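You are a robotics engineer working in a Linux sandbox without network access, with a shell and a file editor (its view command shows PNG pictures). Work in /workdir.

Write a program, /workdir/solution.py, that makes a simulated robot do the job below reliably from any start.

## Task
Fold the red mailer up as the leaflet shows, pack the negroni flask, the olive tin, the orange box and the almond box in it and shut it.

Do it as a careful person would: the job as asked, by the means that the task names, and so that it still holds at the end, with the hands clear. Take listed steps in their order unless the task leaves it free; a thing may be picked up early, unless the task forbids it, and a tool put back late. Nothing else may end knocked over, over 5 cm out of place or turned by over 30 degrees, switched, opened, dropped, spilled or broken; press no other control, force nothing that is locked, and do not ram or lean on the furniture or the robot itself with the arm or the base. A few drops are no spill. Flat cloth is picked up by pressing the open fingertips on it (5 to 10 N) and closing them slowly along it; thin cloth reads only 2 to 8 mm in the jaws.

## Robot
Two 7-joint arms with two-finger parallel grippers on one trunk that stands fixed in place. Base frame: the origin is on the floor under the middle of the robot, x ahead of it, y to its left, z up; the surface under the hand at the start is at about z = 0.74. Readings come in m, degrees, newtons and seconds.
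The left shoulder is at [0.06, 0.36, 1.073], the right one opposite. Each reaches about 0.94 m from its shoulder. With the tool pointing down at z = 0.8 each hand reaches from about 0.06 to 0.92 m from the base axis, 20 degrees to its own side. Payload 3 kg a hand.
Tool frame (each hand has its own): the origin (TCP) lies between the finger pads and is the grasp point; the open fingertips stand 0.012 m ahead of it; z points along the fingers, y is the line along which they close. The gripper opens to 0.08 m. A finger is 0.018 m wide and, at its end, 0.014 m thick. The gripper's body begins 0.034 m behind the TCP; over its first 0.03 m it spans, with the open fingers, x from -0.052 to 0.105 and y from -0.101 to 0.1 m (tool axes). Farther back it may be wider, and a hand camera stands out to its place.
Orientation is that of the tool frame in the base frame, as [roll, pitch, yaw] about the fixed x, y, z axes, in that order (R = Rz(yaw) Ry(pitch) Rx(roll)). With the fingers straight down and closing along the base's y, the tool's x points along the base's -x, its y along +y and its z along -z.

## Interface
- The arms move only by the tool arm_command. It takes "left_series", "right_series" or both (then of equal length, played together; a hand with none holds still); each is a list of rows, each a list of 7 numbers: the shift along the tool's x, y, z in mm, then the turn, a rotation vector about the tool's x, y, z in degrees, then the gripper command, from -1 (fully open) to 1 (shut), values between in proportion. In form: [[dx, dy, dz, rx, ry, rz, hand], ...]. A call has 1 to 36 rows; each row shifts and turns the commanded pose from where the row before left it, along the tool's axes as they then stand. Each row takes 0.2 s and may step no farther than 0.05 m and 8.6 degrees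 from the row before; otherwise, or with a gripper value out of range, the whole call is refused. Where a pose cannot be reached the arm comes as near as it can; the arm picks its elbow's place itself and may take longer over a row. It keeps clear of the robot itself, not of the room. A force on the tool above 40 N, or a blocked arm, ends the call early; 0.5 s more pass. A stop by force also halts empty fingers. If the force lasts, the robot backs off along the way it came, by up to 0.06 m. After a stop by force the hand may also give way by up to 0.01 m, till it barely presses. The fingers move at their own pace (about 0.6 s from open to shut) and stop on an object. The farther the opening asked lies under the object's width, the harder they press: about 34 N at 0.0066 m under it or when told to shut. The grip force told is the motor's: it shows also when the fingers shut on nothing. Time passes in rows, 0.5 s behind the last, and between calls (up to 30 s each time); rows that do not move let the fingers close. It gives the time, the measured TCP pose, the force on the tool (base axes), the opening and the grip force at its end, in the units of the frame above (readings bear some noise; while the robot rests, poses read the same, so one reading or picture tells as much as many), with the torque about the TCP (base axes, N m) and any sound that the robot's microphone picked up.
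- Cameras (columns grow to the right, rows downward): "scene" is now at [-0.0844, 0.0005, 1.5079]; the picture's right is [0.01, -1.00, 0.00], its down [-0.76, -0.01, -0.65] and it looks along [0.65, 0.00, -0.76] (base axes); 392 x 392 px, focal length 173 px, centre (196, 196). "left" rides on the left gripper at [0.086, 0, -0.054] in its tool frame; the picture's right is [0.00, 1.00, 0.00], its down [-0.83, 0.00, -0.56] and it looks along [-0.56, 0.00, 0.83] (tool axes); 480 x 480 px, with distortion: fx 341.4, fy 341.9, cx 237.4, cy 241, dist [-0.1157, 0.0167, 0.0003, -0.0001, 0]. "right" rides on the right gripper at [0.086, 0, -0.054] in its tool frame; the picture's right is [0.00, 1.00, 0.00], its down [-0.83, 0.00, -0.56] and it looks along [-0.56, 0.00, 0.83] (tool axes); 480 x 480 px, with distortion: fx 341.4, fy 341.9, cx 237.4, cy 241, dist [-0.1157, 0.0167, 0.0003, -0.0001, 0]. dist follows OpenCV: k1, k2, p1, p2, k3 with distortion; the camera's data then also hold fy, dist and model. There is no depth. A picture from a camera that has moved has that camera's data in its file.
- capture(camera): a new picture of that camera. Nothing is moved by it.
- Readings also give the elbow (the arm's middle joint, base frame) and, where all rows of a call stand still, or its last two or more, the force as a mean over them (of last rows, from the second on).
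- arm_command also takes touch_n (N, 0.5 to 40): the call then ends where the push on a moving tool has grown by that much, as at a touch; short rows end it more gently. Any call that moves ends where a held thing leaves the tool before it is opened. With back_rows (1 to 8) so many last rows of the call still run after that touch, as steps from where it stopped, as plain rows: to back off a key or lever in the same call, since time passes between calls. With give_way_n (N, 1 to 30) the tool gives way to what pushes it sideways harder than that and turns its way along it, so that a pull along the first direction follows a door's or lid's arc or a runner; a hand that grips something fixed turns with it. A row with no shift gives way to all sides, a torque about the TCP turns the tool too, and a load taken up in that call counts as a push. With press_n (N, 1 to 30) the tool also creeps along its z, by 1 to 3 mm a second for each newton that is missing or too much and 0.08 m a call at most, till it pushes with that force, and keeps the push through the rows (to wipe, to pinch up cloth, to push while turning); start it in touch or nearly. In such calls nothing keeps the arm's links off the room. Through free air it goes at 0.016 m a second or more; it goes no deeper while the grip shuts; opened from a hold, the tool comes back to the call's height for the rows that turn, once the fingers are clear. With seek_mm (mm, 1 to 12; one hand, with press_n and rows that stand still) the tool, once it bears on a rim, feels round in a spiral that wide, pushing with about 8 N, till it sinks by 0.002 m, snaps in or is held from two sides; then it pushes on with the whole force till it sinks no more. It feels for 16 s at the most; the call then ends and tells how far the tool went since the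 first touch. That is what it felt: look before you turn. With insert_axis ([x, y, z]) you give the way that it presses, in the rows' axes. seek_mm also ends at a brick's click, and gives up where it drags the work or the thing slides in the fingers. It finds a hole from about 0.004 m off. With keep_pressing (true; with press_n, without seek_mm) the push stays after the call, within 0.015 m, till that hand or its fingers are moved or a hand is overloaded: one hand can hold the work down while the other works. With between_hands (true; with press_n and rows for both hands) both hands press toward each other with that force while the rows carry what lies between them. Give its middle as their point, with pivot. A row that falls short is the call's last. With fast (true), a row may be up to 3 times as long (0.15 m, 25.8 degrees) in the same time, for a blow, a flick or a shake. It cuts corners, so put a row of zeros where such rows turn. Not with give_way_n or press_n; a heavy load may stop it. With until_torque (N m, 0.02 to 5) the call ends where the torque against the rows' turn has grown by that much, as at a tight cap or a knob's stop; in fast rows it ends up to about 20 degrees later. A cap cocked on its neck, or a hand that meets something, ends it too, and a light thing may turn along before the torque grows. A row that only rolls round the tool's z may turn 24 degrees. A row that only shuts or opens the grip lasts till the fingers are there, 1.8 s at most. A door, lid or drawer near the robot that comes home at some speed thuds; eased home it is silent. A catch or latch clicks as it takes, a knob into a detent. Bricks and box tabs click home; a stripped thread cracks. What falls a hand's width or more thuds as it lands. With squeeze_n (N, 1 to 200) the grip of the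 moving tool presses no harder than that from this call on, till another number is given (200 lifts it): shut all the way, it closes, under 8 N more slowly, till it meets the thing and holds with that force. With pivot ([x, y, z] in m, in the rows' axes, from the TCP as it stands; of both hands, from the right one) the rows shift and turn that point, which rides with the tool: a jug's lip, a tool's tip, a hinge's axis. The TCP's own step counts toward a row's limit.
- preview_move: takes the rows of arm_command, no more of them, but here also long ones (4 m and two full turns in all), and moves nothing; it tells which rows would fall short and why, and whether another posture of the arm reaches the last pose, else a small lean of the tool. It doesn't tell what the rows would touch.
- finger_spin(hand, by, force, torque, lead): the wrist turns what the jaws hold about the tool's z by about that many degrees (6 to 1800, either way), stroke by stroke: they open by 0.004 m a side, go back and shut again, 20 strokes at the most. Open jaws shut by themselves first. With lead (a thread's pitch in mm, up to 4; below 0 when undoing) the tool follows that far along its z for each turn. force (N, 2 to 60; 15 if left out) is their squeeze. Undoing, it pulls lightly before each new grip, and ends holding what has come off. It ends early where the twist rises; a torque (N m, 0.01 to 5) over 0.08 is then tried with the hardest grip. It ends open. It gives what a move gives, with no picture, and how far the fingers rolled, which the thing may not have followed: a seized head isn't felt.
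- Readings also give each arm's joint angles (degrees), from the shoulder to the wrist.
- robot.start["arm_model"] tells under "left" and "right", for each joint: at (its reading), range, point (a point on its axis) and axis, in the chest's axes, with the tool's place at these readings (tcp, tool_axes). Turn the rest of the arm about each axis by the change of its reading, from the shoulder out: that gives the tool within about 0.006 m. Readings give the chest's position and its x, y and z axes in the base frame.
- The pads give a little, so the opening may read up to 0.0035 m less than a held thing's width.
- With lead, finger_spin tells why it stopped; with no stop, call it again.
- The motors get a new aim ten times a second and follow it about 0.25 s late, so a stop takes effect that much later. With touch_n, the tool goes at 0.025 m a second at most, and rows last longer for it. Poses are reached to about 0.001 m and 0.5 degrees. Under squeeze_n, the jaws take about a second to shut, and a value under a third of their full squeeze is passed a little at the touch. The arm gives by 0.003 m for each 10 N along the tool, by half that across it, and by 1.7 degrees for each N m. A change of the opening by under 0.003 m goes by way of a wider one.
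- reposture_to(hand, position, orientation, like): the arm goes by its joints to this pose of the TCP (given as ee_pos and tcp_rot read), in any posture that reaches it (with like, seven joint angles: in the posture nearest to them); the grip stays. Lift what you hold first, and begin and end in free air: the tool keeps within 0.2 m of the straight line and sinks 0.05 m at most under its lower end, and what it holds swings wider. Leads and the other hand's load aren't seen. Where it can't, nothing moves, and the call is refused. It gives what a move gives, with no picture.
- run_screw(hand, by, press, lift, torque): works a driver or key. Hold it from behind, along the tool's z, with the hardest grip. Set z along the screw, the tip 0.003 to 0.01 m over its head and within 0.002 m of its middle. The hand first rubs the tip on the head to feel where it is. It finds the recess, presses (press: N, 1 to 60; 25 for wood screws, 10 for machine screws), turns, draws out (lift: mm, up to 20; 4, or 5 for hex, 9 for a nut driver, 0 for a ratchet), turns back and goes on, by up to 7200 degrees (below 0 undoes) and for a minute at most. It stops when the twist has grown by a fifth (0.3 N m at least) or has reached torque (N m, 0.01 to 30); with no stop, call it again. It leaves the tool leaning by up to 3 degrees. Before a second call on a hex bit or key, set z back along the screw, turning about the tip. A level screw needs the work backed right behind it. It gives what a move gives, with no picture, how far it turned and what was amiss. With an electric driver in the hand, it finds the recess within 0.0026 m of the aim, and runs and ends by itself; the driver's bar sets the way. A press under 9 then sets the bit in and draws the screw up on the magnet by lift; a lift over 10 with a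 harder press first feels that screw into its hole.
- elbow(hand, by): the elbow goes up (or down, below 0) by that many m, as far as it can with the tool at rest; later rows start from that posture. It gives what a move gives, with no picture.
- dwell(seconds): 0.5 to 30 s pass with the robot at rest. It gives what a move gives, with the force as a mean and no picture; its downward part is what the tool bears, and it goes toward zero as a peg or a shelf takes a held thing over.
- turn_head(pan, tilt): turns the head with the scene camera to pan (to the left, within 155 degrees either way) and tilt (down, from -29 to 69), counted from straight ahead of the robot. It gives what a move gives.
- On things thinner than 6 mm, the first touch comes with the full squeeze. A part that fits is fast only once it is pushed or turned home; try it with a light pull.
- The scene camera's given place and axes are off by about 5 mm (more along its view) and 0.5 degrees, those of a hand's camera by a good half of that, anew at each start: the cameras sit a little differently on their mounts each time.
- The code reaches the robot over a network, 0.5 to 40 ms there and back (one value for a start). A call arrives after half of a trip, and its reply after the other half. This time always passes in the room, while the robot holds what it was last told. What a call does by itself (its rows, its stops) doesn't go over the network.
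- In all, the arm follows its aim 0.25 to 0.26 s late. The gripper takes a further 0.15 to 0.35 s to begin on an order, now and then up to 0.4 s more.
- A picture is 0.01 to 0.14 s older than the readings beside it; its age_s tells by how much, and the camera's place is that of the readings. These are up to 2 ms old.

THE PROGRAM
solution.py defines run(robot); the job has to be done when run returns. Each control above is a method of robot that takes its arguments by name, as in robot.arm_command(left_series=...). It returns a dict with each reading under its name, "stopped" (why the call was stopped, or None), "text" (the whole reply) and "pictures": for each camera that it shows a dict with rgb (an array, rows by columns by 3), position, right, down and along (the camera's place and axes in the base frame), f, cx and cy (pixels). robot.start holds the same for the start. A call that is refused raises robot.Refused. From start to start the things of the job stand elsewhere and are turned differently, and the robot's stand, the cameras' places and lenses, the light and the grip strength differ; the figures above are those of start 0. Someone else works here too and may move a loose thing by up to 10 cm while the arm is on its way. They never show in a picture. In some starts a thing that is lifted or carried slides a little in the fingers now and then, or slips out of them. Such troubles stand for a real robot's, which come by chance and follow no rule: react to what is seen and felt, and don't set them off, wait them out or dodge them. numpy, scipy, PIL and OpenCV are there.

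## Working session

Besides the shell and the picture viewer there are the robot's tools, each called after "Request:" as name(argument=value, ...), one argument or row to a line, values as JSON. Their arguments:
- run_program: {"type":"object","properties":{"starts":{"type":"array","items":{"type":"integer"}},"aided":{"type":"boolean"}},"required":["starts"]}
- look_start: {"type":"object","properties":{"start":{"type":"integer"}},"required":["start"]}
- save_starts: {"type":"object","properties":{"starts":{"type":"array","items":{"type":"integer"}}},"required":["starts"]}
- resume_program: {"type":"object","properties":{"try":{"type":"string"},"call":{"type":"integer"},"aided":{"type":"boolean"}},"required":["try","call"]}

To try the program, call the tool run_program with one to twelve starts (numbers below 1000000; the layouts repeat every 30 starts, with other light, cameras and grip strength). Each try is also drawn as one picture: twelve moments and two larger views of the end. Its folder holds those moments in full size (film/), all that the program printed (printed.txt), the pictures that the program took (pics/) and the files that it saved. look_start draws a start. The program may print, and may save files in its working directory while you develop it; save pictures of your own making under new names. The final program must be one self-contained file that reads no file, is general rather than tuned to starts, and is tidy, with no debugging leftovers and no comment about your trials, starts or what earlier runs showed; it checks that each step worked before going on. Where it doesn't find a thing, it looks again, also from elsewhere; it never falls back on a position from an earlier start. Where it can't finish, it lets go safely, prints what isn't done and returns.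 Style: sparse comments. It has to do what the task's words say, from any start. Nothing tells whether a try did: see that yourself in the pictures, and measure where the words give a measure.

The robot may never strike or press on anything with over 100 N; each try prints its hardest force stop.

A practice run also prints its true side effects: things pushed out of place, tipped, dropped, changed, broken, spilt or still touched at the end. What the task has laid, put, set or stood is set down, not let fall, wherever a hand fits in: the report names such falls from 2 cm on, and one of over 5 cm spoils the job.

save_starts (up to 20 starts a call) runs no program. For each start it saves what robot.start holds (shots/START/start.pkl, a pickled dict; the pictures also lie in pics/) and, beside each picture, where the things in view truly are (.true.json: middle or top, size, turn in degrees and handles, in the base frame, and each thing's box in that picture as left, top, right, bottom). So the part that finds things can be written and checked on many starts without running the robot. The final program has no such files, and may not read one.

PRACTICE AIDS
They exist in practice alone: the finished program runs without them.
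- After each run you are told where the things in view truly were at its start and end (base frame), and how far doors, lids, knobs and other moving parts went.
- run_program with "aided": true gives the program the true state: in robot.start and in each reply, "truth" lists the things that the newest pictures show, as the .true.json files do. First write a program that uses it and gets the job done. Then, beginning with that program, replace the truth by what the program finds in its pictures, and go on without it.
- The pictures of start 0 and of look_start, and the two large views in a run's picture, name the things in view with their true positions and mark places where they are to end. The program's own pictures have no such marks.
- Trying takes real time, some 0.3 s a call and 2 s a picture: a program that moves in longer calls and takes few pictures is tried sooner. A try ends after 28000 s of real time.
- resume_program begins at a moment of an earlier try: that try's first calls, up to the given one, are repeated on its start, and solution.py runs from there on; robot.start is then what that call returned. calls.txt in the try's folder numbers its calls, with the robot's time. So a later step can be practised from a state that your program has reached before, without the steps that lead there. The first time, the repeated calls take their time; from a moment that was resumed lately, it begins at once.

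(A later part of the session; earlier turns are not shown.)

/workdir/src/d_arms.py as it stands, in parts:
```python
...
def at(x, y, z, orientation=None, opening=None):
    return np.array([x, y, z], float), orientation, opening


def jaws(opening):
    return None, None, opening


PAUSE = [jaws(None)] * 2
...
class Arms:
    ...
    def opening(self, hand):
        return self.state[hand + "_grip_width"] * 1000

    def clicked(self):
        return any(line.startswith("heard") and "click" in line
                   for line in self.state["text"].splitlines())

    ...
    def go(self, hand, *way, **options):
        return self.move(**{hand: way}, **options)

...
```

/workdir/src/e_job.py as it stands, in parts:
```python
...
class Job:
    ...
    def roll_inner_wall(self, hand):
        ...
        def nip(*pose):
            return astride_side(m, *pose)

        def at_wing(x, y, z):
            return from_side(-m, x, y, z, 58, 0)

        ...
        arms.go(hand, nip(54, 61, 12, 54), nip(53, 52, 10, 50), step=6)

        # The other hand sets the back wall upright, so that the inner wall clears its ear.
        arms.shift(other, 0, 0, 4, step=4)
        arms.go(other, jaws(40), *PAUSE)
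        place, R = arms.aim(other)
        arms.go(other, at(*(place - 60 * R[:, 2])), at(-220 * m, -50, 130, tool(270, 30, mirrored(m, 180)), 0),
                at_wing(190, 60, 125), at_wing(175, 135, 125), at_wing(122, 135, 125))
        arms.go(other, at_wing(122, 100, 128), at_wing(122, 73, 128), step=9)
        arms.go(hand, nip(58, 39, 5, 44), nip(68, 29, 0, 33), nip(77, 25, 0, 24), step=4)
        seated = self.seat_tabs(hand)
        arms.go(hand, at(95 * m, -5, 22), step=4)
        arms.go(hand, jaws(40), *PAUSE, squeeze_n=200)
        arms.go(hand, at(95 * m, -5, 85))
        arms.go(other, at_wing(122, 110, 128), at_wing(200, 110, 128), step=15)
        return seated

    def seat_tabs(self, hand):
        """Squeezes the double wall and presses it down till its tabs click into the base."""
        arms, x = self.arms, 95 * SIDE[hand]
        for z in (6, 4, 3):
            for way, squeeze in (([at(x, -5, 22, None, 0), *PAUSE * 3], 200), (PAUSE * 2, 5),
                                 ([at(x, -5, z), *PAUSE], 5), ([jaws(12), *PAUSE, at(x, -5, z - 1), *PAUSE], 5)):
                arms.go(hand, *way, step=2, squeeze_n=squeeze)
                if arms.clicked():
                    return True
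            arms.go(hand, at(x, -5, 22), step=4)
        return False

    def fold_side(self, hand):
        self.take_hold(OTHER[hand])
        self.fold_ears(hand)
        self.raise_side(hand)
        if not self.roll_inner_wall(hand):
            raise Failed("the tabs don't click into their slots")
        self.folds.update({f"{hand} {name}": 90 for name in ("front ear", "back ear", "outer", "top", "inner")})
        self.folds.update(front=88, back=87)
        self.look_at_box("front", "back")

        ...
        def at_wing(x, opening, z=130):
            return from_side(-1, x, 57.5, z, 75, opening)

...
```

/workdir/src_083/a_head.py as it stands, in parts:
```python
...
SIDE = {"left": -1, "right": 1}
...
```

```bash
cd /workdir && for r in runs/088*; do echo $r; grep "seat" $r/trace.txt | cut -c1-190 | sed 's/seat_tabs:[0-9]* //' | head -24; done; grep roll_inner runs/088_start137/trace.txt | cut -c1-190
```

```text
runs/088_start112
180 R[94 -4 26]F[-2 0 8]w9 box[-2 1 1]-0t0 llw=3 riw=106 rwt=74 <90.0 74.5 105.8 tab 92.35 2.44 w8.90 g45 fw85.5 bw88.2> 
181 L[-121 84 128]F[0 0 0]w0 R[94 -4 26]F[-2 0 10]w9 box[-2 1 1]-0t0 
182 R[94 -4 26]F[0 -2 11]w9 box[-2 2 0]-0t0 <89.8 74.3 105.9 tab 92.26 2.48 w8.90 g45 fw85.5 bw88.2> 
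183 R[94 -4 26]F[0 -3 11]w9 box[-2 2 0]-0t0 <89.8 74.6 105.6 tab 92.25 2.45 w9.40 g15 fw85.5 bw88.2> 
184 R[94 -3 24]F[1 -4 17]w10 box[-2 2 0]-0t0 riw=100 rwt=80 <89.9 80.3 100.1 tab 92.31 1.81 w9.50 g13 fw85.5 bw88.2> heard: click, click 
runs/088_start116
195 R[94 -4 26]F[-2 -2 6]w9 box[-1 1 1]-0t0 riw=110 rwt=70 <90.0 69.9 110.1 tab 92.20 2.93 w9.10 g28 fw85.3 bw91.3> 
196 L[-122 82 128]F[1 1 0]w0 R[94 -4 26]F[-1 0 6]w9 box[-1 1 1]-0t0 
197 R[94 -4 26]F[-3 0 5]w9 box[-1 1 1]-0t0 <90.0 69.9 110.2 tab 92.30 2.93 w9.10 g28 fw85.3 bw91.3> 
198 R[94 -4 26]F[-1 0 9]w9 box[-1 1 1]-0t0 <90.0 70.1 110.0 tab 92.29 2.91 w8.90 g12 fw85.3 bw91.3> 
199 R[94 -4 23]F[1 -2 13]w9 box[-1 1 0]-0t0 riw=99 rwt=81 <89.7 81.0 99.4 tab 92.30 1.75 w9.30 g12 fw85.2 bw91.3> heard: click, click 
runs/088_start125
180 R[91 -4 27]F[-5 0 10]w16 box[-1 2 0]+1t0 riw=90 rwt=78 <89.3 78.5 90.2 tab 80.20 3.38 w15.90 g26 fw86.3 bw91.3> 
181 L[-126 81 129]F[0 0 0]w0 R[91 -4 27]F[-4 0 10]w15 box[-1 2 0]+1t0 
182 R[91 -4 27]F[-4 -1 13]w15 box[-1 2 0]+1t0 <89.5 77.0 92.3 tab 80.84 3.36 w15.10 g25 fw86.3 bw90.8> 
183 R[92 -4 27]F[-3 -2 14]w15 box[-1 2 0]+1t0 riw=93 <89.1 76.9 93.0 tab 81.47 3.37 w15.10 g11 fw86.3 bw90.6> 
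184 R[92 -3 23]F[0 -2 18]w15 box[0 2 0]+1t0 riw=97 rwt=74 <89.2 74.4 97.2 tab 83.30 3.30 w15.10 g10 fw86.2 bw90.4> 
185 R[92 -3 20]F[1 -2 15]w15 box[0 2 0]+1t0 <89.5 73.1 99.2 tab 84.06 3.25 w15.00 g10 fw86.2 bw90.2> 
186 R[93 -3 18]F[2 2 16]w14 box[0 2 0]+1t0 riw=101 <89.4 72.3 100.9 tab 85.02 3.24 w14.20 g10 fw86.2 bw90.0> 
187 R[93 -3 18]F[3 -6 28]w14 box[0 2 0]+1t0 <89.4 72.3 100.9 tab 85.02 3.24 w14.20 g10 fw86.2 bw89.9> 
188 R[93 -3 18]F[4 -5 30]w14 box[0 2 0]+1t0 <89.4 72.4 101.0 tab 85.23 3.20 w14.10 g10 fw86.2 bw89.9> 
189 R[94 -6 22]F[1 -1 0]w14 box[1 0 3]-0t1 rwt=72 <89.4 71.6 102.0 tab 85.46 3.26 w13.80 g11 fw86.2 bw89.8> 
190 R[94 -6 21]F[1 1 0]w9 box[-1 0 3]-0t0 rwt=77 <89.8 76.9 103.4 tab 92.29 2.20 w9.20 g27 fw86.2 bw89.5> 
191 R[96 -5 21]F[-1 0 0]w9 box[1 1 2]-0t1 <89.8 76.8 103.4 tab 92.18 2.21 w9.20 g7 fw86.1 bw89.5> 
192 R[95 -4 18]F[0 0 5]w9 box[0 3 0]-0t0 <89.7 77.7 102.6 tab 92.27 2.12 w9.20 g6 fw86.1 bw89.5> 
193 R[95 -4 17]F[0 1 8]w9 box[0 3 1]-0t0 rwt=80 <89.7 80.5 99.9 tab 92.31 1.81 w9.20 g6 fw86.1 bw89.5> heard: click, click 
runs/088_start137
172 R[95 -5 26]F[0 1 4]w9 box[0 3 1]+0t0 llw=3 riw=110 rwt=70 <90.0 69.6 110.5 tab 92.31 2.97 w9.10 g27 fw84.2 bw91.4> 
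173 L[-122 81 129]F[0 0 0]w0 R[95 -5 26]F[-1 0 6]w9 box[0 4 0]+0t0 
174 R[95 -6 26]F[0 0 4]w9 box[0 4 1]+0t0 <90.0 69.3 110.7 tab 92.22 3.00 w9.10 g27 fw84.2 bw91.4> 
175 R[95 -5 26]F[0 0 10]w9 box[0 4 0]+0t0 <90.0 69.4 110.6 tab 92.22 2.99 w9.20 g11 fw84.2 bw91.4> 
176 R[95 -5 22]F[0 -1 14]w9 box[0 4 0]+0t0 <90.0 69.3 110.7 tab 92.22 3.00 w9.20 g11 fw84.2 bw91.4> 
177 R[95 -5 19]F[-1 -2 13]w9 box[0 4 0]+0t0 <90.0 69.4 110.6 tab 92.22 2.99 w9.20 g11 fw84.2 bw91.4> 
178 R[95 -5 18]F[1 -5 19]w9 box[0 4 0]+0t0 <90.0 69.6 110.4 tab 92.21 2.97 w9.20 g11 fw84.2 bw91.4> 
179 R[95 -4 18]F[2 -8 24]w9 box[0 4 0]+0t0 <89.9 70.1 110.0 tab 92.30 2.92 w9.20 g11 fw84.2 bw91.4> 
180 R[95 -4 18]F[5 -7 31]w9 box[0 4 0]+0t0 <89.9 70.6 109.4 tab 92.17 2.87 w9.20 g11 fw84.2 bw91.4> 
181 R[95 -6 22]F[0 0 0]w9 box[0 2 3]+0t1 <89.9 70.1 109.9 tab 92.19 2.92 w9.20 g11 fw84.2 bw91.4> 
182 R[96 -6 21]F[0 0 0]w9 box[1 2 3]+0t0 <89.9 69.8 110.3 tab 92.31 2.95 w9.00 g27 fw84.2 bw91.4> 
183 R[95 -5 21]F[-1 0 0]w9 box[0 3 3]+0t1 <90.0 69.3 110.7 tab 92.22 3.00 w9.40 g6 fw84.2 bw91.4> 
184 R[94 -4 18]F[1 0 3]w9 box[-1 4 1]+0t0 <90.0 69.2 110.8 tab 92.22 3.01 w9.40 g5 fw84.2 bw91.4> 
185 R[94 -4 18]F[0 -3 10]w9 box[-1 4 0]+0t0 <90.0 69.2 110.8 tab 92.22 3.01 w9.40 g7 fw84.2 bw91.4> 
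186 R[94 -4 18]F[4 -5 16]w9 box[-1 4 0]+0t0 <90.0 69.5 110.5 tab 92.21 2.98 w9.40 g6 fw84.2 bw91.4> 
187 R[94 -3 18]F[5 -7 24]w9 box[-1 5 0]+0t0 <89.9 70.1 109.9 tab 92.19 2.92 w9.40 g6 fw84.2 bw91.4> 
188 R[93 -2 18]F[5 -8 27]w10 box[-1 5 0]+0t0 <89.9 70.7 109.2 tab 92.06 2.86 w9.50 g6 fw84.2 bw91.4> 
189 R[94 -5 23]F[0 0 0]w9 box[-1 3 5]+0t1 <89.9 69.8 110.3 tab 92.31 2.95 w9.40 g5 fw84.2 bw91.4> 
190 R[95 -5 22]F[1 0 0]w9 box[0 3 3]+0t1 <90.0 69.5 110.6 tab 92.32 2.98 w9.00 g27 fw84.1 bw91.4> 
191 R[95 -6 21]F[0 0 0]w9 box[0 2 3]+0t1 <90.0 69.4 110.6 tab 92.22 2.99 w9.00 g27 fw84.1 bw91.4> 
192 R[95 -4 18]F[0 0 2]w9 box[0 4 1]+0t0 <90.0 69.4 110.7 tab 92.32 2.99 w9.10 g26 fw84.1 bw91.4> 
193 R[95 -4 18]F[1 -1 8]w9 box[0 4 1]+0t0 <90.0 69.3 110.8 tab 92.32 3.00 w9.00 g27 fw84.1 bw91.4> 
194 R[95 -4 18]F[1 -2 14]w9 box[0 4 0]+0t0 <90.0 69.2 110.9 tab 92.33 3.01 w9.00 g26 fw84.1 bw91.4> 
195 R[95 -4 18]F[3 -6 21]w9 box[0 4 0]+0t0 <90.0 69.2 110.8 tab 92.22 3.01 w9.00 g27 fw84.1 bw91.4> 
164 roll_inner_wall:1157 L[-63 -59 26]F[1 0 7]w3 R[93 -10 66]F[3 -1 8]w0 box[1 0 0]+0t0 rbe=100 riw=16 row=90 rwt=66 
165 roll_inner_wall:1158 L[-65 -58 26]F[-3 0 8]w3 R[93 -6 65]F[3 -1 3]w54 box[-2 2 0]+1t0 rfe=94 riw=23 
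166 roll_inner_wall:1159 L[-65 -58 26]F[-2 0 7]w3 R[78 -6 49]F[0 1 3]w50 box[-2 2 0]+1t0 rfe=90 riw=52 rwt=57 
167 roll_inner_wall:1162 L[-64 -59 26]F[-2 0 -1]w3 R[78 -6 48]F[0 0 4]w50 box[-1 2 1]+1t0 
168 roll_inner_wall:1163 L[-64 -59 26]F[1 0 0]w40 box[-1 2 0]+1t0 fw=88 rbe=98 
169 roll_inner_wall:1165 L[-121 136 124]F[0 0 0]w0 box[-1 1 0]+1t0 fw=84 rbe=92 rwt=62 
170 roll_inner_wall:1167 L[-122 71 129]F[-1 0 0]w0 box[0 1 0]+2t0 bw=91 riw=49 
171 roll_inner_wall:1168 R[89 -7 24]F[1 -1 1]w23 box[0 1 0]+1t0 riw=70 rwt=91 
198 roll_inner_wall:1170 R[95 -6 22]F[0 -1 0]w9 box[0 2 3]+0t1 
199 roll_inner_wall:1171 R[95 -5 22]F[0 0 2]w40 box[8 2 0]+0t0 bw=88 riw=87 row=88 rwt=64 
200 roll_inner_wall:1172 R[95 -6 84]F[2 -1 -1]w40 box[21 -3 29]-1t11 bw=91 riw=73 rwt=52 
201 roll_inner_wall:1173 L[-200 109 128]F[-1 0 0]w0 box[0 10 0]-7t0 bw=84 rbe=82 rfe=81 riw=66 row=51 rwt=47 
```

```bash
cd /workdir && python3 - <<'EOF'
p='src/e_job.py'; s=open(p).read()
old=s[s.index('        seated = self.seat_tabs(hand)\n'):s.index('        arms.go(hand, at(95 * m, -5, 22), step=4)\n')]
s=s.replace(old,'''        arms.go(other, at_wing(122, 82, 128), *PAUSE, step=5)
        seated = self.seat_tabs(hand)
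''')
s=s.replace("arms.go(other, at_wing(122, 100, 128), at_wing(122, 73, 128), step=9)","arms.go(other, at_wing(122, 100, 128), at_wing(122, 75, 128), step=9)")
old=s[s.index('        for z in (6, 4, 3):\n'):s.index('    def fold_side')]
s=s.replace(old,'''        for squeeze, z in ((12, 9), (5, 5), (12, 6), (5, 4)):
            for way, force in (([at(x, -5, 27, None, 0), *PAUSE * 3], 200), (PAUSE * 2, squeeze),
                               ([at(x, -5, 16), *PAUSE], squeeze), ([at(x, -5, z), *PAUSE], squeeze)):
                arms.go(hand, *way, step=2, squeeze_n=force)
                if arms.clicked():
                    return True
            arms.go(hand, at(x, -5, 22), step=4)
            arms.go(hand, at(x, -5, 27, None, 16), *PAUSE, step=2)
        return False

''')
open(p,'w').write(s)
EOF
dev/b 6
```

```text
(no output)
```

Request:
run_program(
  starts=[125,137,116,5,9],
  aided=true,
)

```text
start 125: the program ran to its end; ended at 410 s after 245 calls; force stops 0; side effects: none; picture: runs/089_start125/film.png
truly, at the start (base frame, m): red mailer middle [0.53, -0.036, 0.741], turned 153.0 degrees; negroni flask middle [0.469, 0.287, 0.749], turned 148.0 degrees; red mailer inside top [0.528, -0.039, 0.743], turned 153.0 degrees; olive tin middle [0.678, 0.28, 0.749], turned 39.0 degrees; orange box middle [0.753, -0.289, 0.749], turned 155.0 degrees; almond box middle [0.47, -0.42, 0.75], turned 77.0 degrees; red mailer left lid wing middle [0.546, -0.243, 0.741], turned to 0.0 degrees (shut 90.0, open 0.0); red mailer lid middle [0.45, -0.192, 0.741], turned to -0.0 degrees (shut 90.0, open 0.0); red mailer left back ear middle [0.598, -0.169, 0.741], turned to 0.0 degrees (shut 90.0, open 0.0); red mailer tuck flap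 middle [0.412, -0.266, 0.741], turned to -0.0 degrees (shut 90.0, open 0.0); red mailer back wall middle [0.49, -0.115, 0.741], turned to -0.0 degrees (shut 90.0, open 0.0); red mailer front wall middle [0.57, 0.043, 0.741], turned to 0.0 degrees (shut 90.0, open 0.0); red mailer right front ear middle [0.462, 0.097, 0.741], turned to -0.0 degrees (shut 90.0, open 0.0); red mailer right lid wing middle [0.353, -0.143, 0.741], turned to 0.0 degrees (shut 90.0, open 0.0); red mailer left outer wall middle [0.644, -0.094, 0.741], turned to -0.0 degrees (shut 90.0, open 0.0); red mailer left wall top middle [0.673, -0.109, 0.741], turned to 0.0 degrees (shut 90.0, open 0.0)
truly, at the end (base frame, m): red mailer middle [0.604, -0.01, 0.741], turned -90.0 degrees; negroni flask middle [0.545, 0.454, 0.749], turned 180.0 degrees; red mailer inside top [0.608, -0.01, 0.743], turned -90.0 degrees; olive tin middle [0.673, 0.455, 0.749], turned 0.0 degrees; orange box middle [0.664, -0.456, 0.749], turned 180.0 degrees; almond box middle [0.549, -0.455, 0.75], turned 0.0 degrees; red mailer right lid wing middle [0.667, -0.119, 0.859], turned to 1.4 degrees (shut 90.0, open 0.0); red mailer left lid wing middle [0.668, 0.098, 0.859], turned to 1.3 degrees (shut 90.0, open 0.0); red mailer right wall top middle [0.603, -0.105, 0.801], turned to 79.9 degrees (shut 90.0, open 0.0); red mailer left wall top middle [0.604, 0.085, 0.801], turned to 81.1 degrees (shut 90.0, open 0.0); red mailer tuck flap middle [0.67, -0.01, 0.941], turned to 0.8 degrees (shut 90.0, open 0.0); red mailer right inner wall middle [0.603, -0.101, 0.773], turned to 99.3 degrees (shut 90.0, open 0.0); red mailer right outer wall middle [0.603, -0.108, 0.771], turned to 89.6 degrees (shut 90.0, open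 0.0); red mailer left outer wall middle [0.604, 0.089, 0.771], turned to 89.6 degrees (shut 90.0, open 0.0); red mailer left inner wall middle [0.604, 0.081, 0.773], turned to 98.1 degrees (shut 90.0, open 0.0); red mailer lid middle [0.668, -0.01, 0.858], turned to 1.4 degrees (shut 90.0, open 0.0)
truly, parts that move: red mailer left lid wing turns from 90 (shut) to 0 (open) degrees: 0 at the start, 0 to 1.8 on the way, 1.3 at the end; red mailer lid turns from 90 (shut) to 0 (open) degrees: -0 at the start, -0 to 12.7 on the way, 1.4 at the end; red mailer left back ear turns from 90 (shut) to 0 (open) degrees: 0 at the start, -29.7 to 149.7 on the way, 89.5 at the end; red mailer tuck flap turns from 90 (shut) to 0 (open) degrees: -0 at the start, -0 to 3.3 on the way, 0.8 at the end; red mailer back wall turns from 90 (shut) to 0 (open) degrees: -0 at the start, -0.2 to 149.7 on the way, 86.8 at the end; red mailer front wall turns from 90 (shut) to 0 (open) degrees: 0 at the start, 0 to 154.3 on the way, 89.1 at the end; red mailer right front ear turns from 90 (shut) to 0 (open) degrees: -0 at the start, -55.9 to 151.3 on the way, 89.5 at the end; red mailer right lid wing turns from 90 (shut) to 0 (open) degrees: 0 at the start, 0 to 2.8 on the way, 1.4 at the end

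start 137: the program ran to its end; ended at 414 s after 236 calls; force stops 0; side effects: none; picture: runs/089_start137/film.png
truly, at the start (base frame, m): red mailer middle [0.614, -0.158, 0.741], turned -89.0 degrees; negroni flask middle [0.583, 0.148, 0.749], turned 19.0 degrees; red mailer inside top [0.618, -0.158, 0.743], turned -89.0 degrees; olive tin middle [0.763, 0.081, 0.749], turned 68.0 degrees; orange box middle [0.796, -0.448, 0.749], turned -156.0 degrees; almond box middle [0.692, -0.44, 0.75], turned 15.0 degrees; red mailer left inner wall middle [0.61, 0.035, 0.741], turned to 0.0 degrees (shut 90.0, open 0.0); red mailer left front ear middle [0.525, -0.039, 0.741], turned to -0.0 degrees (shut 90.0, open 0.0); red mailer left wall top middle [0.611, 0.003, 0.741], turned to 0.0 degrees (shut 90.0, open 0.0); red mailer left outer wall middle [0.612, -0.03, 0.741], turned to -0.0 degrees (shut 90.0, open 0.0); red mailer right front ear middle [0.53, -0.281, 0.741], turned to -0.0 degrees (shut 90.0, open 0.0); red mailer left back ear middle [0.699, -0.035, 0.741], turned to 0.0 degrees (shut 90.0, open 0.0); red mailer right wall top middle [0.618, -0.319, 0.741], turned to 0.0 degrees (shut 90.0, open 0.0); red mailer right inner wall middle [0.618, -0.351, 0.741], turned to 0.0 degrees (shut 90.0, open 0.0); red mailer right outer wall middle [0.617, -0.286, 0.741], turned to -0.0 degrees (shut 90.0, open 0.0); red mailer front wall middle [0.526, -0.16, 0.741], turned to 0.0 degrees (shut 90.0, open 0.0)
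truly, at the end (base frame, m): red mailer middle [0.603, -0.007, 0.741], turned -88.0 degrees; negroni flask middle [0.552, 0.452, 0.749], turned 0.0 degrees; red mailer inside top [0.607, -0.007, 0.743], turned -88.0 degrees; olive tin middle [0.683, 0.456, 0.749], turned -180.0 degrees; orange box middle [0.796, -0.448, 0.749], turned -156.0 degrees; almond box middle [0.692, -0.44, 0.75], turned 15.0 degrees; red mailer left lid wing middle [0.663, 0.104, 0.859], turned to 1.3 degrees (shut 90.0, open 0.0); red mailer right lid wing middle [0.671, -0.113, 0.859], turned to 1.5 degrees (shut 90.0, open 0.0); red mailer left wall top middle [0.6, 0.088, 0.801], turned to 80.5 degrees (shut 90.0, open 0.0); red mailer right wall top middle [0.607, -0.102, 0.801], turned to 79.3 degrees (shut 90.0, open 0.0); red mailer tuck flap middle [0.669, -0.005, 0.941], turned to 0.7 degrees (shut 90.0, open 0.0); red mailer left inner wall middle [0.6, 0.084, 0.773], turned to 98.7 degrees (shut 90.0, open 0.0); red mailer left outer wall middle [0.6, 0.091, 0.771], turned to 89.6 degrees (shut 90.0, open 0.0); red mailer right outer wall middle [0.607, -0.105, 0.771], turned to 89.6 degrees (shut 90.0, open 0.0); red mailer right inner wall middle [0.607, -0.098, 0.773], turned to 99.9 degrees (shut 90.0, open 0.0); red mailer lid middle [0.667, -0.005, 0.858], turned to 1.5 degrees (shut 90.0, open 0.0)
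truly, parts that move: red mailer left inner wall turns from 90 (shut) to 0 (open) degrees: 0 at the start, -1.5 to 109.2 on the way, 98.7 at the end; red mailer left front ear turns from 90 (shut) to 0 (open) degrees: -0 at the start, -42.3 to 151 on the way, 89.5 at the end; red mailer left wall top turns from 90 (shut) to 0 (open) degrees: 0 at the start, -1.5 to 98.3 on the way, 80.5 at the end; red mailer left outer wall turns from 90 (shut) to 0 (open) degrees: -0 at the start, -1.6 to 90.4 on the way, 89.6 at the end; red mailer right front ear turns from 90 (shut) to 0 (open) degrees: -0 at the start, -42.3 to 148.2 on the way, 89.5 at the end; red mailer left back ear turns from 90 (shut) to 0 (open) degrees: 0 at the start, -31 to 149.9 on the way, 89.5 at the end; red mailer right wall top turns from 90 (shut) to 0 (open) degrees: 0 at the start, -1.4 to 86.5 on the way, 79.3 at the end; red mailer right inner wall turns from 90 (shut) to 0 (open) degrees: 0 at the start, -1.1 to 109.5 on the way, 99.9 at the end

start 116: the program ran to its end; ended at 437 s after 251 calls; force stops 0; side effects: none; picture: runs/089_start116/film.png
truly, at the start (base frame, m): red mailer middle [0.697, -0.198, 0.741], turned 81.0 degrees; negroni flask middle [0.844, 0.192, 0.749], turned -172.0 degrees; red mailer inside top [0.693, -0.197, 0.743], turned 81.0 degrees; olive tin middle [0.609, 0.154, 0.749], turned -106.0 degrees; orange box middle [0.611, -0.526, 0.749], turned 22.0 degrees; almond box middle [0.534, -0.394, 0.75], turned -119.0 degrees; red mailer left lid wing middle [0.505, -0.277, 0.741], turned to 0.0 degrees (shut 90.0, open 0.0); red mailer left back ear middle [0.592, -0.304, 0.741], turned to 0.0 degrees (shut 90.0, open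 0.0); red mailer right lid wing middle [0.539, -0.063, 0.741], turned to 0.0 degrees (shut 90.0, open 0.0); red mailer lid middle [0.523, -0.17, 0.741], turned to -0.0 degrees (shut 90.0, open 0.0); red mailer left inner wall middle [0.666, -0.389, 0.741], turned to 0.0 degrees (shut 90.0, open 0.0); red mailer left wall top middle [0.671, -0.357, 0.741], turned to 0.0 degrees (shut 90.0, open 0.0); red mailer tuck flap middle [0.441, -0.157, 0.741], turned to -0.0 degrees (shut 90.0, open 0.0); red mailer left outer wall middle [0.677, -0.324, 0.741], turned to -0.0 degrees (shut 90.0, open 0.0); red mailer right back ear middle [0.63, -0.065, 0.741], turned to 0.0 degrees (shut 90.0, open 0.0); red mailer back wall middle [0.609, -0.184, 0.741], turned to -0.0 degrees (shut 90.0, open 0.0)
truly, at the end (base frame, m): red mailer middle [0.601, -0.012, 0.741], turned -90.0 degrees; negroni flask middle [0.555, 0.456, 0.749], turned -180.0 degrees; red mailer inside top [0.605, -0.012, 0.743], turned -90.0 degrees; olive tin middle [0.684, 0.456, 0.749], turned 1.0 degrees; orange box middle [0.611, -0.526, 0.749], turned 22.0 degrees; almond box middle [0.784, -0.454, 0.75], turned -180.0 degrees; red mailer right lid wing middle [0.664, -0.121, 0.859], turned to 1.5 degrees (shut 90.0, open 0.0); red mailer left lid wing middle [0.666, 0.096, 0.859], turned to -2.8 degrees (shut 90.0, open 0.0); red mailer right wall top middle [0.601, -0.108, 0.801], turned to 80.1 degrees (shut 90.0, open 0.0); red mailer left wall top middle [0.601, 0.083, 0.801], turned to 81.4 degrees (shut 90.0, open 0.0); red mailer tuck flap middle [0.667, -0.013, 0.941], turned to 0.7 degrees (shut 90.0, open 0.0); red mailer right front ear middle [0.567, -0.108, 0.77], turned to 89.5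 degrees (shut 90.0, open 0.0); red mailer left front ear middle [0.568, 0.083, 0.77], turned to 89.5 degrees (shut 90.0, open 0.0); red mailer right outer wall middle [0.601, -0.111, 0.771], turned to 89.6 degrees (shut 90.0, open 0.0); red mailer right inner wall middle [0.601, -0.104, 0.773], turned to 99.1 degrees (shut 90.0, open 0.0); red mailer left outer wall middle [0.601, 0.086, 0.771], turned to 89.6 degrees (shut 90.0, open 0.0)
truly, parts that move: red mailer left lid wing turns from 90 (shut) to 0 (open) degrees: 0 at the start, -16.9 to 0.4 on the way, -2.8 at the end; red mailer left back ear turns from 90 (shut) to 0 (open) degrees: 0 at the start, -28.4 to 152.5 on the way, 89.5 at the end; red mailer right lid wing turns from 90 (shut) to 0 (open) degrees: 0 at the start, -0.3 to 2.1 on the way, 1.5 at the end; red mailer lid turns from 90 (shut) to 0 (open) degrees: -0 at the start, -3.8 to 12.6 on the way, 1.2 at the end; red mailer left inner wall turns from 90 (shut) to 0 (open) degrees: 0 at the start, -1.5 to 104.8 on the way, 97.8 at the end; red mailer left wall top turns from 90 (shut) to 0 (open) degrees: 0 at the start, -1.5 to 98.4 on the way, 81.4 at the end; red mailer tuck flap turns from 90 (shut) to 0 (open) degrees: -0 at the start, -0 to 3.5 on the way, 0.7 at the end; red mailer left outer wall turns from 90 (shut) to 0 (open) degrees: -0 at the start, -1.5 to 90.4 on the way, 89.6 at the end

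start 5: the program ran to its end; ended at 430 s after 260 calls; force stops 0; side effects: none; picture: runs/089_start5/film.png
truly, at the start (base frame, m): red mailer middle [0.53, -0.036, 0.741], turned 153.0 degrees; negroni flask middle [0.469, 0.287, 0.749], turned 148.0 degrees; red mailer inside top [0.528, -0.039, 0.743], turned 153.0 degrees; olive tin middle [0.678, 0.28, 0.749], turned 39.0 degrees; orange box middle [0.753, -0.289, 0.749], turned 155.0 degrees; almond box middle [0.47, -0.42, 0.75], turned 77.0 degrees; red mailer left lid wing middle [0.546, -0.243, 0.741], turned to 0.0 degrees (shut 90.0, open 0.0); red mailer right front ear middle [0.462, 0.097, 0.741], turned to -0.0 degrees (shut 90.0, open 0.0); red mailer left back ear middle [0.598, -0.169, 0.741], turned to 0.0 degrees (shut 90.0, open 0.0); red mailer front wall middle [0.57, 0.043, 0.741], turned to 0.0 degrees (shut 90.0, open 0.0); red mailer tuck flap middle [0.412, -0.266, 0.741], turned to -0.0 degrees (shut 90.0, open 0.0); red mailer lid middle [0.45, -0.192, 0.741], turned to -0.0 degrees (shut 90.0, open 0.0); red mailer back wall middle [0.49, -0.115, 0.741], turned to -0.0 degrees (shut 90.0, open 0.0); red mailer left wall top middle [0.673, -0.109, 0.741], turned to 0.0 degrees (shut 90.0, open 0.0); red mailer left inner wall middle [0.702, -0.124, 0.741], turned to 0.0 degrees (shut 90.0, open 0.0); red mailer left outer wall middle [0.644, -0.094, 0.741], turned to -0.0 degrees (shut 90.0, open 0.0)
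truly, at the end (base frame, m): red mailer middle [0.601, -0.006, 0.741], turned -90.0 degrees; negroni flask middle [0.536, 0.454, 0.749], turned -179.0 degrees; red mailer inside top [0.605, -0.006, 0.743], turned -90.0 degrees; olive tin middle [0.666, 0.456, 0.749], turned 0.0 degrees; orange box middle [0.656, -0.457, 0.749], turned -180.0 degrees; almond box middle [0.541, -0.455, 0.75], turned 0.0 degrees; red mailer left lid wing middle [0.665, 0.103, 0.859], turned to 1.3 degrees (shut 90.0, open 0.0); red mailer right lid wing middle [0.665, -0.114, 0.859], turned to 1.4 degrees (shut 90.0, open 0.0); red mailer right wall top middle [0.601, -0.101, 0.801], turned to 81.2 degrees (shut 90.0, open 0.0); red mailer left wall top middle [0.601, 0.09, 0.801], turned to 87.6 degrees (shut 90.0, open 0.0); red mailer tuck flap middle [0.668, -0.005, 0.941], turned to 0.7 degrees (shut 90.0, open 0.0); red mailer right front ear middle [0.568, -0.101, 0.77], turned to 89.5 degrees (shut 90.0, open 0.0); red mailer left front ear middle [0.567, 0.089, 0.77], turned to 89.5 degrees (shut 90.0, open 0.0); red mailer right outer wall middle [0.601, -0.104, 0.771], turned to 89.6 degrees (shut 90.0, open 0.0); red mailer right inner wall middle [0.601, -0.097, 0.773], turned to 98.0 degrees (shut 90.0, open 0.0); red mailer left outer wall middle [0.601, 0.093, 0.771], turned to 89.5 degrees (shut 90.0, open 0.0)
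truly, parts that move: red mailer left lid wing turns from 90 (shut) to 0 (open) degrees: 0 at the start, -10.1 to 1.7 on the way, 1.3 at the end; red mailer right front ear turns from 90 (shut) to 0 (open) degrees: -0 at the start, -59.7 to 150.9 on the way, 89.5 at the end; red mailer left back ear turns from 90 (shut) to 0 (open) degrees: 0 at the start, -31.5 to 148.5 on the way, 89.5 at the end; red mailer front wall turns from 90 (shut) to 0 (open) degrees: 0 at the start, 0 to 155.4 on the way, 88.4 at the end; red mailer tuck flap turns from 90 (shut) to 0 (open) degrees: -0 at the start, -0 to 3.6 on the way, 0.7 at the end; red mailer lid turns from 90 (shut) to 0 (open) degrees: -0 at the start, -2.2 to 12.9 on the way, 1.2 at the end; red mailer back wall turns from 90 (shut) to 0 (open) degrees: -0 at the start, -0.2 to 150 on the way, 86.7 at the end; red mailer left wall top turns from 90 (shut) to 0 (open) degrees: 0 at the start, -1.6 to 97.7 on the way, 87.6 at the end

start 9: the program ran to its end; ended at 438 s after 270 calls; force stops 0; side effects: none; picture: runs/089_start9/film.png
truly, at the start (base frame, m): red mailer middle [0.558, -0.069, 0.741], turned -113.0 degrees; negroni flask middle [0.62, 0.362, 0.749], turned 163.0 degrees; red mailer inside top [0.562, -0.07, 0.743], turned -113.0 degrees; olive tin middle [0.677, 0.205, 0.749], turned 125.0 degrees; orange box middle [0.712, -0.36, 0.749], turned -31.0 degrees; almond box middle [0.505, -0.383, 0.75], turned 136.0 degrees; red mailer left inner wall middle [0.635, 0.108, 0.741], turned to 0.0 degrees (shut 90.0, open 0.0); red mailer left wall top middle [0.622, 0.079, 0.741], turned to 0.0 degrees (shut 90.0, open 0.0); red mailer left front ear middle [0.526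, 0.077, 0.741], turned to -0.0 degrees (shut 90.0, open 0.0); red mailer right back ear middle [0.59, -0.215, 0.741], turned to 0.0 degrees (shut 90.0, open 0.0); red mailer right inner wall middle [0.482, -0.246, 0.741], turned to 0.0 degrees (shut 90.0, open 0.0); red mailer left outer wall middle [0.609, 0.049, 0.741], turned to -0.0 degrees (shut 90.0, open 0.0); red mailer right wall top middle [0.494, -0.217, 0.741], turned to 0.0 degrees (shut 90.0, open 0.0); red mailer right lid wing middle [0.677, -0.239, 0.741], turned to 0.0 degrees (shut 90.0, open 0.0); red mailer right outer wall middle [0.507, -0.186, 0.741], turned to -0.0 degrees (shut 90.0, open 0.0); red mailer left back ear middle [0.686, 0.008, 0.741], turned to 0.0 degrees (shut 90.0, open 0.0)
truly, at the end (base frame, m): red mailer middle [0.602, -0.014, 0.741], turned -90.0 degrees; negroni flask middle [0.543, 0.458, 0.749], turned 180.0 degrees; red mailer inside top [0.606, -0.014, 0.743], turned -90.0 degrees; olive tin middle [0.667, 0.455, 0.749], turned -179.0 degrees; orange box middle [0.664, -0.455, 0.749], turned 0.0 degrees; almond box middle [0.545, -0.455, 0.75], turned 180.0 degrees; red mailer left lid wing middle [0.666, 0.094, 0.859], turned to -2.5 degrees (shut 90.0, open 0.0); red mailer right lid wing middle [0.663, -0.123, 0.859], turned to 1.5 degrees (shut 90.0, open 0.0); red mailer right wall top middle [0.601, -0.109, 0.801], turned to 80.3 degrees (shut 90.0, open 0.0); red mailer left wall top middle [0.603, 0.081, 0.801], turned to 81.8 degrees (shut 90.0, open 0.0); red mailer tuck flap middle [0.666, -0.014, 0.941], turned to 0.6 degrees (shut 90.0, open 0.0); red mailer right front ear middle [0.568, -0.109, 0.77], turned to 89.5 degrees (shut 90.0, open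 0.0); red mailer right outer wall middle [0.601, -0.112, 0.771], turned to 89.6 degrees (shut 90.0, open 0.0); red mailer right inner wall middle [0.601, -0.105, 0.773], turned to 98.9 degrees (shut 90.0, open 0.0); red mailer left outer wall middle [0.603, 0.085, 0.771], turned to 89.6 degrees (shut 90.0, open 0.0); red mailer left inner wall middle [0.603, 0.077, 0.772], turned to 97.5 degrees (shut 90.0, open 0.0)
truly, parts that move: red mailer left inner wall turns from 90 (shut) to 0 (open) degrees: 0 at the start, -1.4 to 106.2 on the way, 97.5 at the end; red mailer left wall top turns from 90 (shut) to 0 (open) degrees: 0 at the start, -1.3 to 98.4 on the way, 81.8 at the end; red mailer left front ear turns from 90 (shut) to 0 (open) degrees: -0 at the start, -63.6 to 148.3 on the way, 89.5 at the end; red mailer right back ear turns from 90 (shut) to 0 (open) degrees: 0 at the start, -24.7 to 139.8 on the way, 89.5 at the end; red mailer right inner wall turns from 90 (shut) to 0 (open) degrees: 0 at the start, -0.6 to 110.7 on the way, 98.9 at the end; red mailer left outer wall turns from 90 (shut) to 0 (open) degrees: -0 at the start, -1.2 to 90.4 on the way, 89.6 at the end; red mailer right wall top turns from 90 (shut) to 0 (open) degrees: 0 at the start, -0.9 to 81.6 on the way, 80.3 at the end; red mailer right lid wing turns from 90 (shut) to 0 (open) degrees: 0 at the start, 0 to 2.9 on the way, 1.5 at the end
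```

```bash
cd /workdir && for r in runs/089*; do echo $r; grep "seat" $r/trace.txt | cut -c1-190 | sed 's/seat_tabs:[0-9]* //; s/[a-z]*w[a-z]*=[-0-9]* //g' | head -24; done
```

```text
runs/089_start116
195 R[95 -4 27]F[0 0 0]w9 box[0 2 1]-0t0 <90.0 70.3 109.8 tab 92.29 2.89 w8.90 g28 fw84.7 bw90.1> 
196 R[95 -4 27]F[0 0 0]w9 box[0 2 1]-0t0 <90.0 70.3 109.7 tab 92.18 2.89 w9.40 g11 fw84.7 bw90.1> 
197 R[94 -4 23]F[1 0 14]w10 box[-1 2 0]-0t0 <89.8 80.5 99.9 tab 92.31 1.80 w9.50 g12 fw84.6 bw90.2> heard: click, click 
241 L[-95 -5 27]F[1 0 3]w9 box[1 -1 1]+0t0 <89.8 75.5 104.8 tab 92.32 2.35 w9.20 g28 fw88.3 bw87.1> 
242 L[-95 -5 27]F[-2 -1 4]w9 box[1 -1 1]+0t0 <89.8 75.6 104.7 tab 92.32 2.34 w9.20 g12 fw88.3 bw87.1> 
243 L[-94 -4 21]F[-1 -1 13]w9 box[1 -1 0]+0t0 <89.7 81.2 99.1 tab 92.19 1.73 w9.30 g12 fw88.3 bw87.1> heard: click, click 
runs/089_start125
183 R[94 -5 28]F[-1 -1 4]w9 box[-1 2 1]+0t0 <89.9 72.7 107.5 tab 92.31 2.64 w9.20 g27 fw84.1 bw87.8> 
184 R[94 -5 28]F[0 -1 4]w9 box[-1 2 1]+0t0 <89.9 72.8 107.3 tab 92.20 2.63 w9.40 g11 fw84.1 bw87.9> 
185 R[94 -4 22]F[0 -2 15]w10 box[-2 3 0]+0t0 <89.7 80.5 99.9 tab 92.31 1.81 w9.50 g12 fw84.1 bw88.2> heard: click, click 
229 L[-94 -5 28]F[0 0 2]w16 box[-3 0 1]-0t0 <90.1 76.9 91.5 tab 79.90 3.37 w15.90 g27 fw89.1 bw86.8> 
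230 L[-95 -6 27]F[0 0 2]w15 box[-2 1 1]-0t0 <89.7 73.7 97.5 tab 82.89 3.31 w14.70 g10 fw89.1 bw86.8> 
231 L[-94 -4 24]F[-1 -4 18]w15 box[-2 1 0]-0t0 <90.1 72.7 98.7 tab 83.12 3.28 w14.70 g12 fw89.1 bw86.8> 
232 L[-94 -4 18]F[-1 -2 17]w14 box[-1 1 0]-0t0 <89.5 71.2 103.1 tab 86.20 3.20 w13.70 g11 fw89.1 bw86.8> 
233 L[-95 -6 20]F[0 -1 -1]w14 box[-2 -1 2]-0t1 <89.5 71.0 103.4 tab 86.31 3.21 w13.60 g10 fw89.1 bw86.8> 
234 L[-95 -4 27]F[0 0 1]w16 box[-2 0 0]-0t0 <89.5 71.0 103.4 tab 86.31 3.21 w16.50 g0 fw89.1 bw86.8> 
235 L[-95 -5 27]F[0 0 1]w9 box[0 -1 0]-0t0 <90.0 69.6 110.5 tab 92.31 2.97 w9.10 g26 fw89.1 bw86.8> 
236 L[-95 -5 27]F[0 0 0]w9 box[0 -1 0]-0t0 <90.0 69.6 110.4 tab 92.21 2.97 w9.40 g6 fw89.1 bw86.8> 
237 L[-93 -5 21]F[0 -1 9]w9 box[2 -1 1]-0t0 <89.8 81.1 99.3 tab 92.30 1.73 w9.30 g7 fw89.1 bw86.8> heard: click, click 
runs/089_start137
174 R[95 -5 27]F[0 1 0]w9 box[0 1 1]+0t0 <90.0 70.6 109.5 tab 92.27 2.86 w9.10 g27 fw83.7 bw88.7> 
175 R[95 -5 27]F[0 0 0]w9 box[0 1 1]+0t0 <90.0 70.6 109.5 tab 92.27 2.86 w9.30 g11 fw83.7 bw88.7> 
176 R[94 -3 23]F[2 -2 14]w9 box[-1 1 0]+0t0 <89.7 80.3 100.1 tab 92.31 1.83 w9.40 g11 fw83.7 bw88.7> heard: click, click 
220 L[-95 -5 27]F[-1 -1 2]w16 box[-4 2 1]-1t0 <90.4 76.8 91.1 tab 79.38 3.39 w16.40 g24 fw89.3 bw87.0> 
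221 L[-96 -5 27]F[0 0 2]w16 box[-4 4 0]-1t0 <90.2 75.5 93.5 tab 80.55 3.37 w15.90 g12 fw89.3 bw87.0> 
222 L[-95 -4 25]F[-2 -2 18]w16 box[-3 3 0]-1t0 <90.4 74.9 94.2 tab 80.67 3.35 w16.10 g12 fw89.3 bw87.0> 
223 L[-95 -3 17]F[-3 -1 15]w16 box[-3 3 0]-1t0 <89.4 74.7 96.3 tab 82.66 3.32 w16.50 g10 fw89.3 bw87.0> 
224 L[-96 -6 22]F[-1 0 -1]w15 box[-4 0 3]+0t1 <89.2 73.8 98.1 tab 83.63 3.32 w15.40 g10 fw89.3 bw87.0> 
225 L[-95 -5 26]F[-2 -1 0]w18 box[-4 4 1]+0t0 <89.8 79.8 87.3 tab 78.51 3.43 w17.60 g6 fw89.3 bw87.0> 
226 L[-96 -4 27]F[-4 -1 -2]w9 R[123 82 128]F[4 0 1]w0 box[-1 4 1]+0t0 <90.3 70.9 109.2 tab 92.26 2.80 w9.10 g28 fw89.3 bw86.9> 
227 L[-96 -4 27]F[-4 -1 0]w9 R[123 82 128]F[3 0 1]w0 box[-1 5 1]+1t0 <90.3 70.9 109.1 tab 92.15 2.79 w9.40 g6 fw89.3 bw86.9> 
228 L[-96 -3 20]F[-6 -1 8]w10 R[123 82 128]F[4 1 1]w0 box[-1 5 1]+1t0 <90.4 80.6 99.8 tab 92.30 1.72 w9.50 g6 fw89.3 bw86.9> heard: click, click 
runs/089_start5
197 R[95 -7 27]F[0 0 3]w9 box[0 0 0]-0t0 <90.0 70.9 109.2 tab 92.26 2.83 w9.10 g24 fw85.5 bw89.6> 
198 R[95 -7 27]F[1 -1 4]w9 box[0 0 0]-0t0 <89.9 71.0 109.1 tab 92.26 2.83 w9.20 g13 fw85.5 bw89.6> 
199 R[94 -6 22]F[0 -3 14]w10 box[-1 0 0]-0t0 <89.9 81.1 99.2 tab 92.19 1.72 w9.50 g13 fw85.5 bw88.9> heard: click, click 
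243 L[-92 -6 26]F[1 0 3]w18 box[-2 -2 1]-1t0 <89.4 83.2 82.8 tab 77.35 3.47 w18.30 g20 fw88.9 bw86.6> 
244 L[-93 -6 26]F[0 0 2]w18 box[-3 -2 1]-1t0 <89.8 81.5 84.7 tab 77.57 3.47 w18.30 g12 fw88.9 bw86.6> 
245 L[-93 -4 23]F[-3 -3 17]w18 box[-2 -1 0]-1t0 <90.0 80.2 86.4 tab 77.99 3.44 w18.30 g12 fw88.9 bw86.6> 
246 L[-93 -4 17]F[-1 -2 18]w18 box[-2 -1 0]-1t0 <89.0 78.8 90.2 tab 80.51 3.38 w18.00 g12 fw88.9 bw86.6> 
247 L[-94 -5 20]F[-1 -1 -1]w18 box[-3 -2 2]+0t1 <89.0 78.0 91.2 tab 80.73 3.42 w17.50 g10 fw88.9 bw86.6> 
248 L[-94 -6 25]F[-1 -1 0]w18 box[-4 -3 5]-1t2 <89.0 77.6 92.0 tab 81.15 3.38 w17.60 g7 fw88.9 bw86.7> 
249 L[-94 -5 28]F[1 0 0]w9 box[0 -2 9]-1t1 <89.8 75.5 104.7 tab 92.22 2.35 w9.30 g22 fw88.4 bwNone> 
250 L[-94 -5 28]F[0 0 0]w9 box[0 -2 9]-1t1 <89.8 75.8 104.5 tab 92.32 2.32 w9.40 g5 fw88.4 bwNone> 
251 L[-94 -5 18]F[-1 -2 5]w9 box[1 -2 1]-1t0 <89.8 78.9 101.4 tab 92.24 1.97 w9.40 g5 fw88.4 bw86.7> 
252 L[-94 -4 16]F[-1 -6 20]w10 box[1 -2 1]-1t0 <89.6 87.8 92.7 tab 92.32 0.99 w9.50 g6 fw88.4 bw86.7> heard: click, click 
runs/089_start9
207 R[95 -7 26]F[0 0 -1]w9 box[0 3 1]+0t0 <90.0 69.4 110.7 tab 92.32 2.99 w8.90 g28 fw85.5 bw89.6> 
208 R[94 -6 26]F[1 -1 0]w9 box[-1 2 1]+0t0 <90.0 69.3 110.7 tab 92.22 3.00 w9.00 g12 fw85.5 bw89.7> 
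209 R[93 -2 23]F[2 -3 13]w9 box[-3 6 1]+0t0 <89.9 71.9 108.2 tab 92.23 2.73 w9.20 g12 fw85.5 bw91.1> 
210 R[93 -2 18]F[-3 -1 14]w9 box[-3 6 1]+0t0 <89.9 73.8 106.4 tab 92.27 2.52 w9.20 g12 fw85.4 bw91.1> 
211 R[96 -4 22]F[0 0 0]w9 box[1 4 4]+0t0 <89.9 73.7 106.5 tab 92.27 2.54 w9.20 g12 fw85.4 bw91.1> 
212 R[94 -5 27]F[0 1 1]w16 box[1 3 0]+0t0 <89.8 72.8 106.2 tab 91.05 2.66 w16.40 g0 fw85.4 bw91.1> 
213 R[94 -5 27]F[-1 1 2]w9 box[-1 3 1]+0t0 <89.9 73.0 107.1 tab 92.19 2.61 w9.10 g28 fw85.4 bw90.9> 
214 R[94 -5 27]F[1 0 4]w9 box[-1 3 0]+0t0 <89.9 73.0 107.2 tab 92.30 2.61 w9.20 g6 fw85.4 bw90.9> 
215 R[93 -4 20]F[0 0 6]w9 box[-2 4 1]+0t0 <89.9 73.1 107.0 tab 92.19 2.60 w9.20 g6 fw85.3 bw90.7> 
216 R[93 -4 16]F[1 -5 24]w9 box[-2 4 1]+0t0 <89.7 81.3 99.0 tab 92.19 1.72 w9.30 g6 fw85.3 bw90.7> heard: click, click 
260 L[-96 -5 27]F[1 -1 2]w9 box[0 3 1]+0t0 <89.9 74.0 106.2 tab 92.26 2.50 w9.00 g28 fw88.5 bw87.5> 
261 L[-96 -5 27]F[-1 0 4]w9 box[0 3 1]+0t0 <89.9 74.0 106.2 tab 92.26 2.50 w9.30 g12 fw88.5 bw87.5> 
262 L[-95 -4 24]F[0 -3 14]w9 box[1 3 1]+0t0 <90.0 81.6 98.8 tab 92.29 1.65 w9.40 g12 fw88.5 bw87.5> heard: click, click 
```

```bash
cd /workdir && python3 - <<'EOF'
p='src/e_job.py'; s=open(p).read()
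old=s[s.index('        arms.go(hand, nip(58, 39, 5, 44)'):s.index('    def fold_side')]
s=s.replace(old,'''        arms.go(hand, nip(58, 39, 5, 44), nip(68, 29, 0, 33), nip(76, 21, 0, 25), step=4)
        arms.go(other, at_wing(122, 82, 128), *PAUSE, step=5)
        seated = self.squeeze_side(hand)
        arms.go(other, at_wing(122, 110, 128), at_wing(200, 110, 128), step=15)
        seated = seated or self.seat_tabs(hand)
        arms.go(hand, at(95 * m, -5, 22), step=4)
        arms.go(hand, jaws(40), *PAUSE, squeeze_n=200)
        arms.go(hand, at(95 * m, -5, 85))
        return seated

    def squeeze_side(self, hand):
        """Closes the double wall, with a fresh grip where it sticks. Tells if the tabs clicked."""
        arms, x = self.arms, 95 * SIDE[hand]
        for _ in range(5):
            arms.go(hand, at(x, -5, 22, None, 0), *PAUSE * 3, step=2, squeeze_n=200)
            if arms.clicked() or arms.opening(hand) < 10.5:
                break
            arms.go(hand, jaws(arms.opening(hand) + 2), *PAUSE, at(x, -5, 20), step=2)
        return arms.clicked()

    def seat_tabs(self, hand):
        """Presses the double wall down till its tabs click into the base."""
        arms, x = self.arms, 95 * SIDE[hand]
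        for squeeze, z in ((12, 8), (5, 6), (12, 6), (5, 4)):
            for way in (PAUSE * 2, [at(x, -5, 13), *PAUSE], [at(x, -5, z), *PAUSE]):
                arms.go(hand, *way, step=2, squeeze_n=squeeze)
                if arms.clicked():
                    return True
            arms.go(hand, at(x, -5, 19), step=4)
            arms.go(hand, at(x, -5, 22, None, 15), *PAUSE, step=1.5)
            if self.squeeze_side(hand):
                return True
        return False

''')
open(p,'w').write(s)
EOF
dev/b
```

```text
(no output)
```

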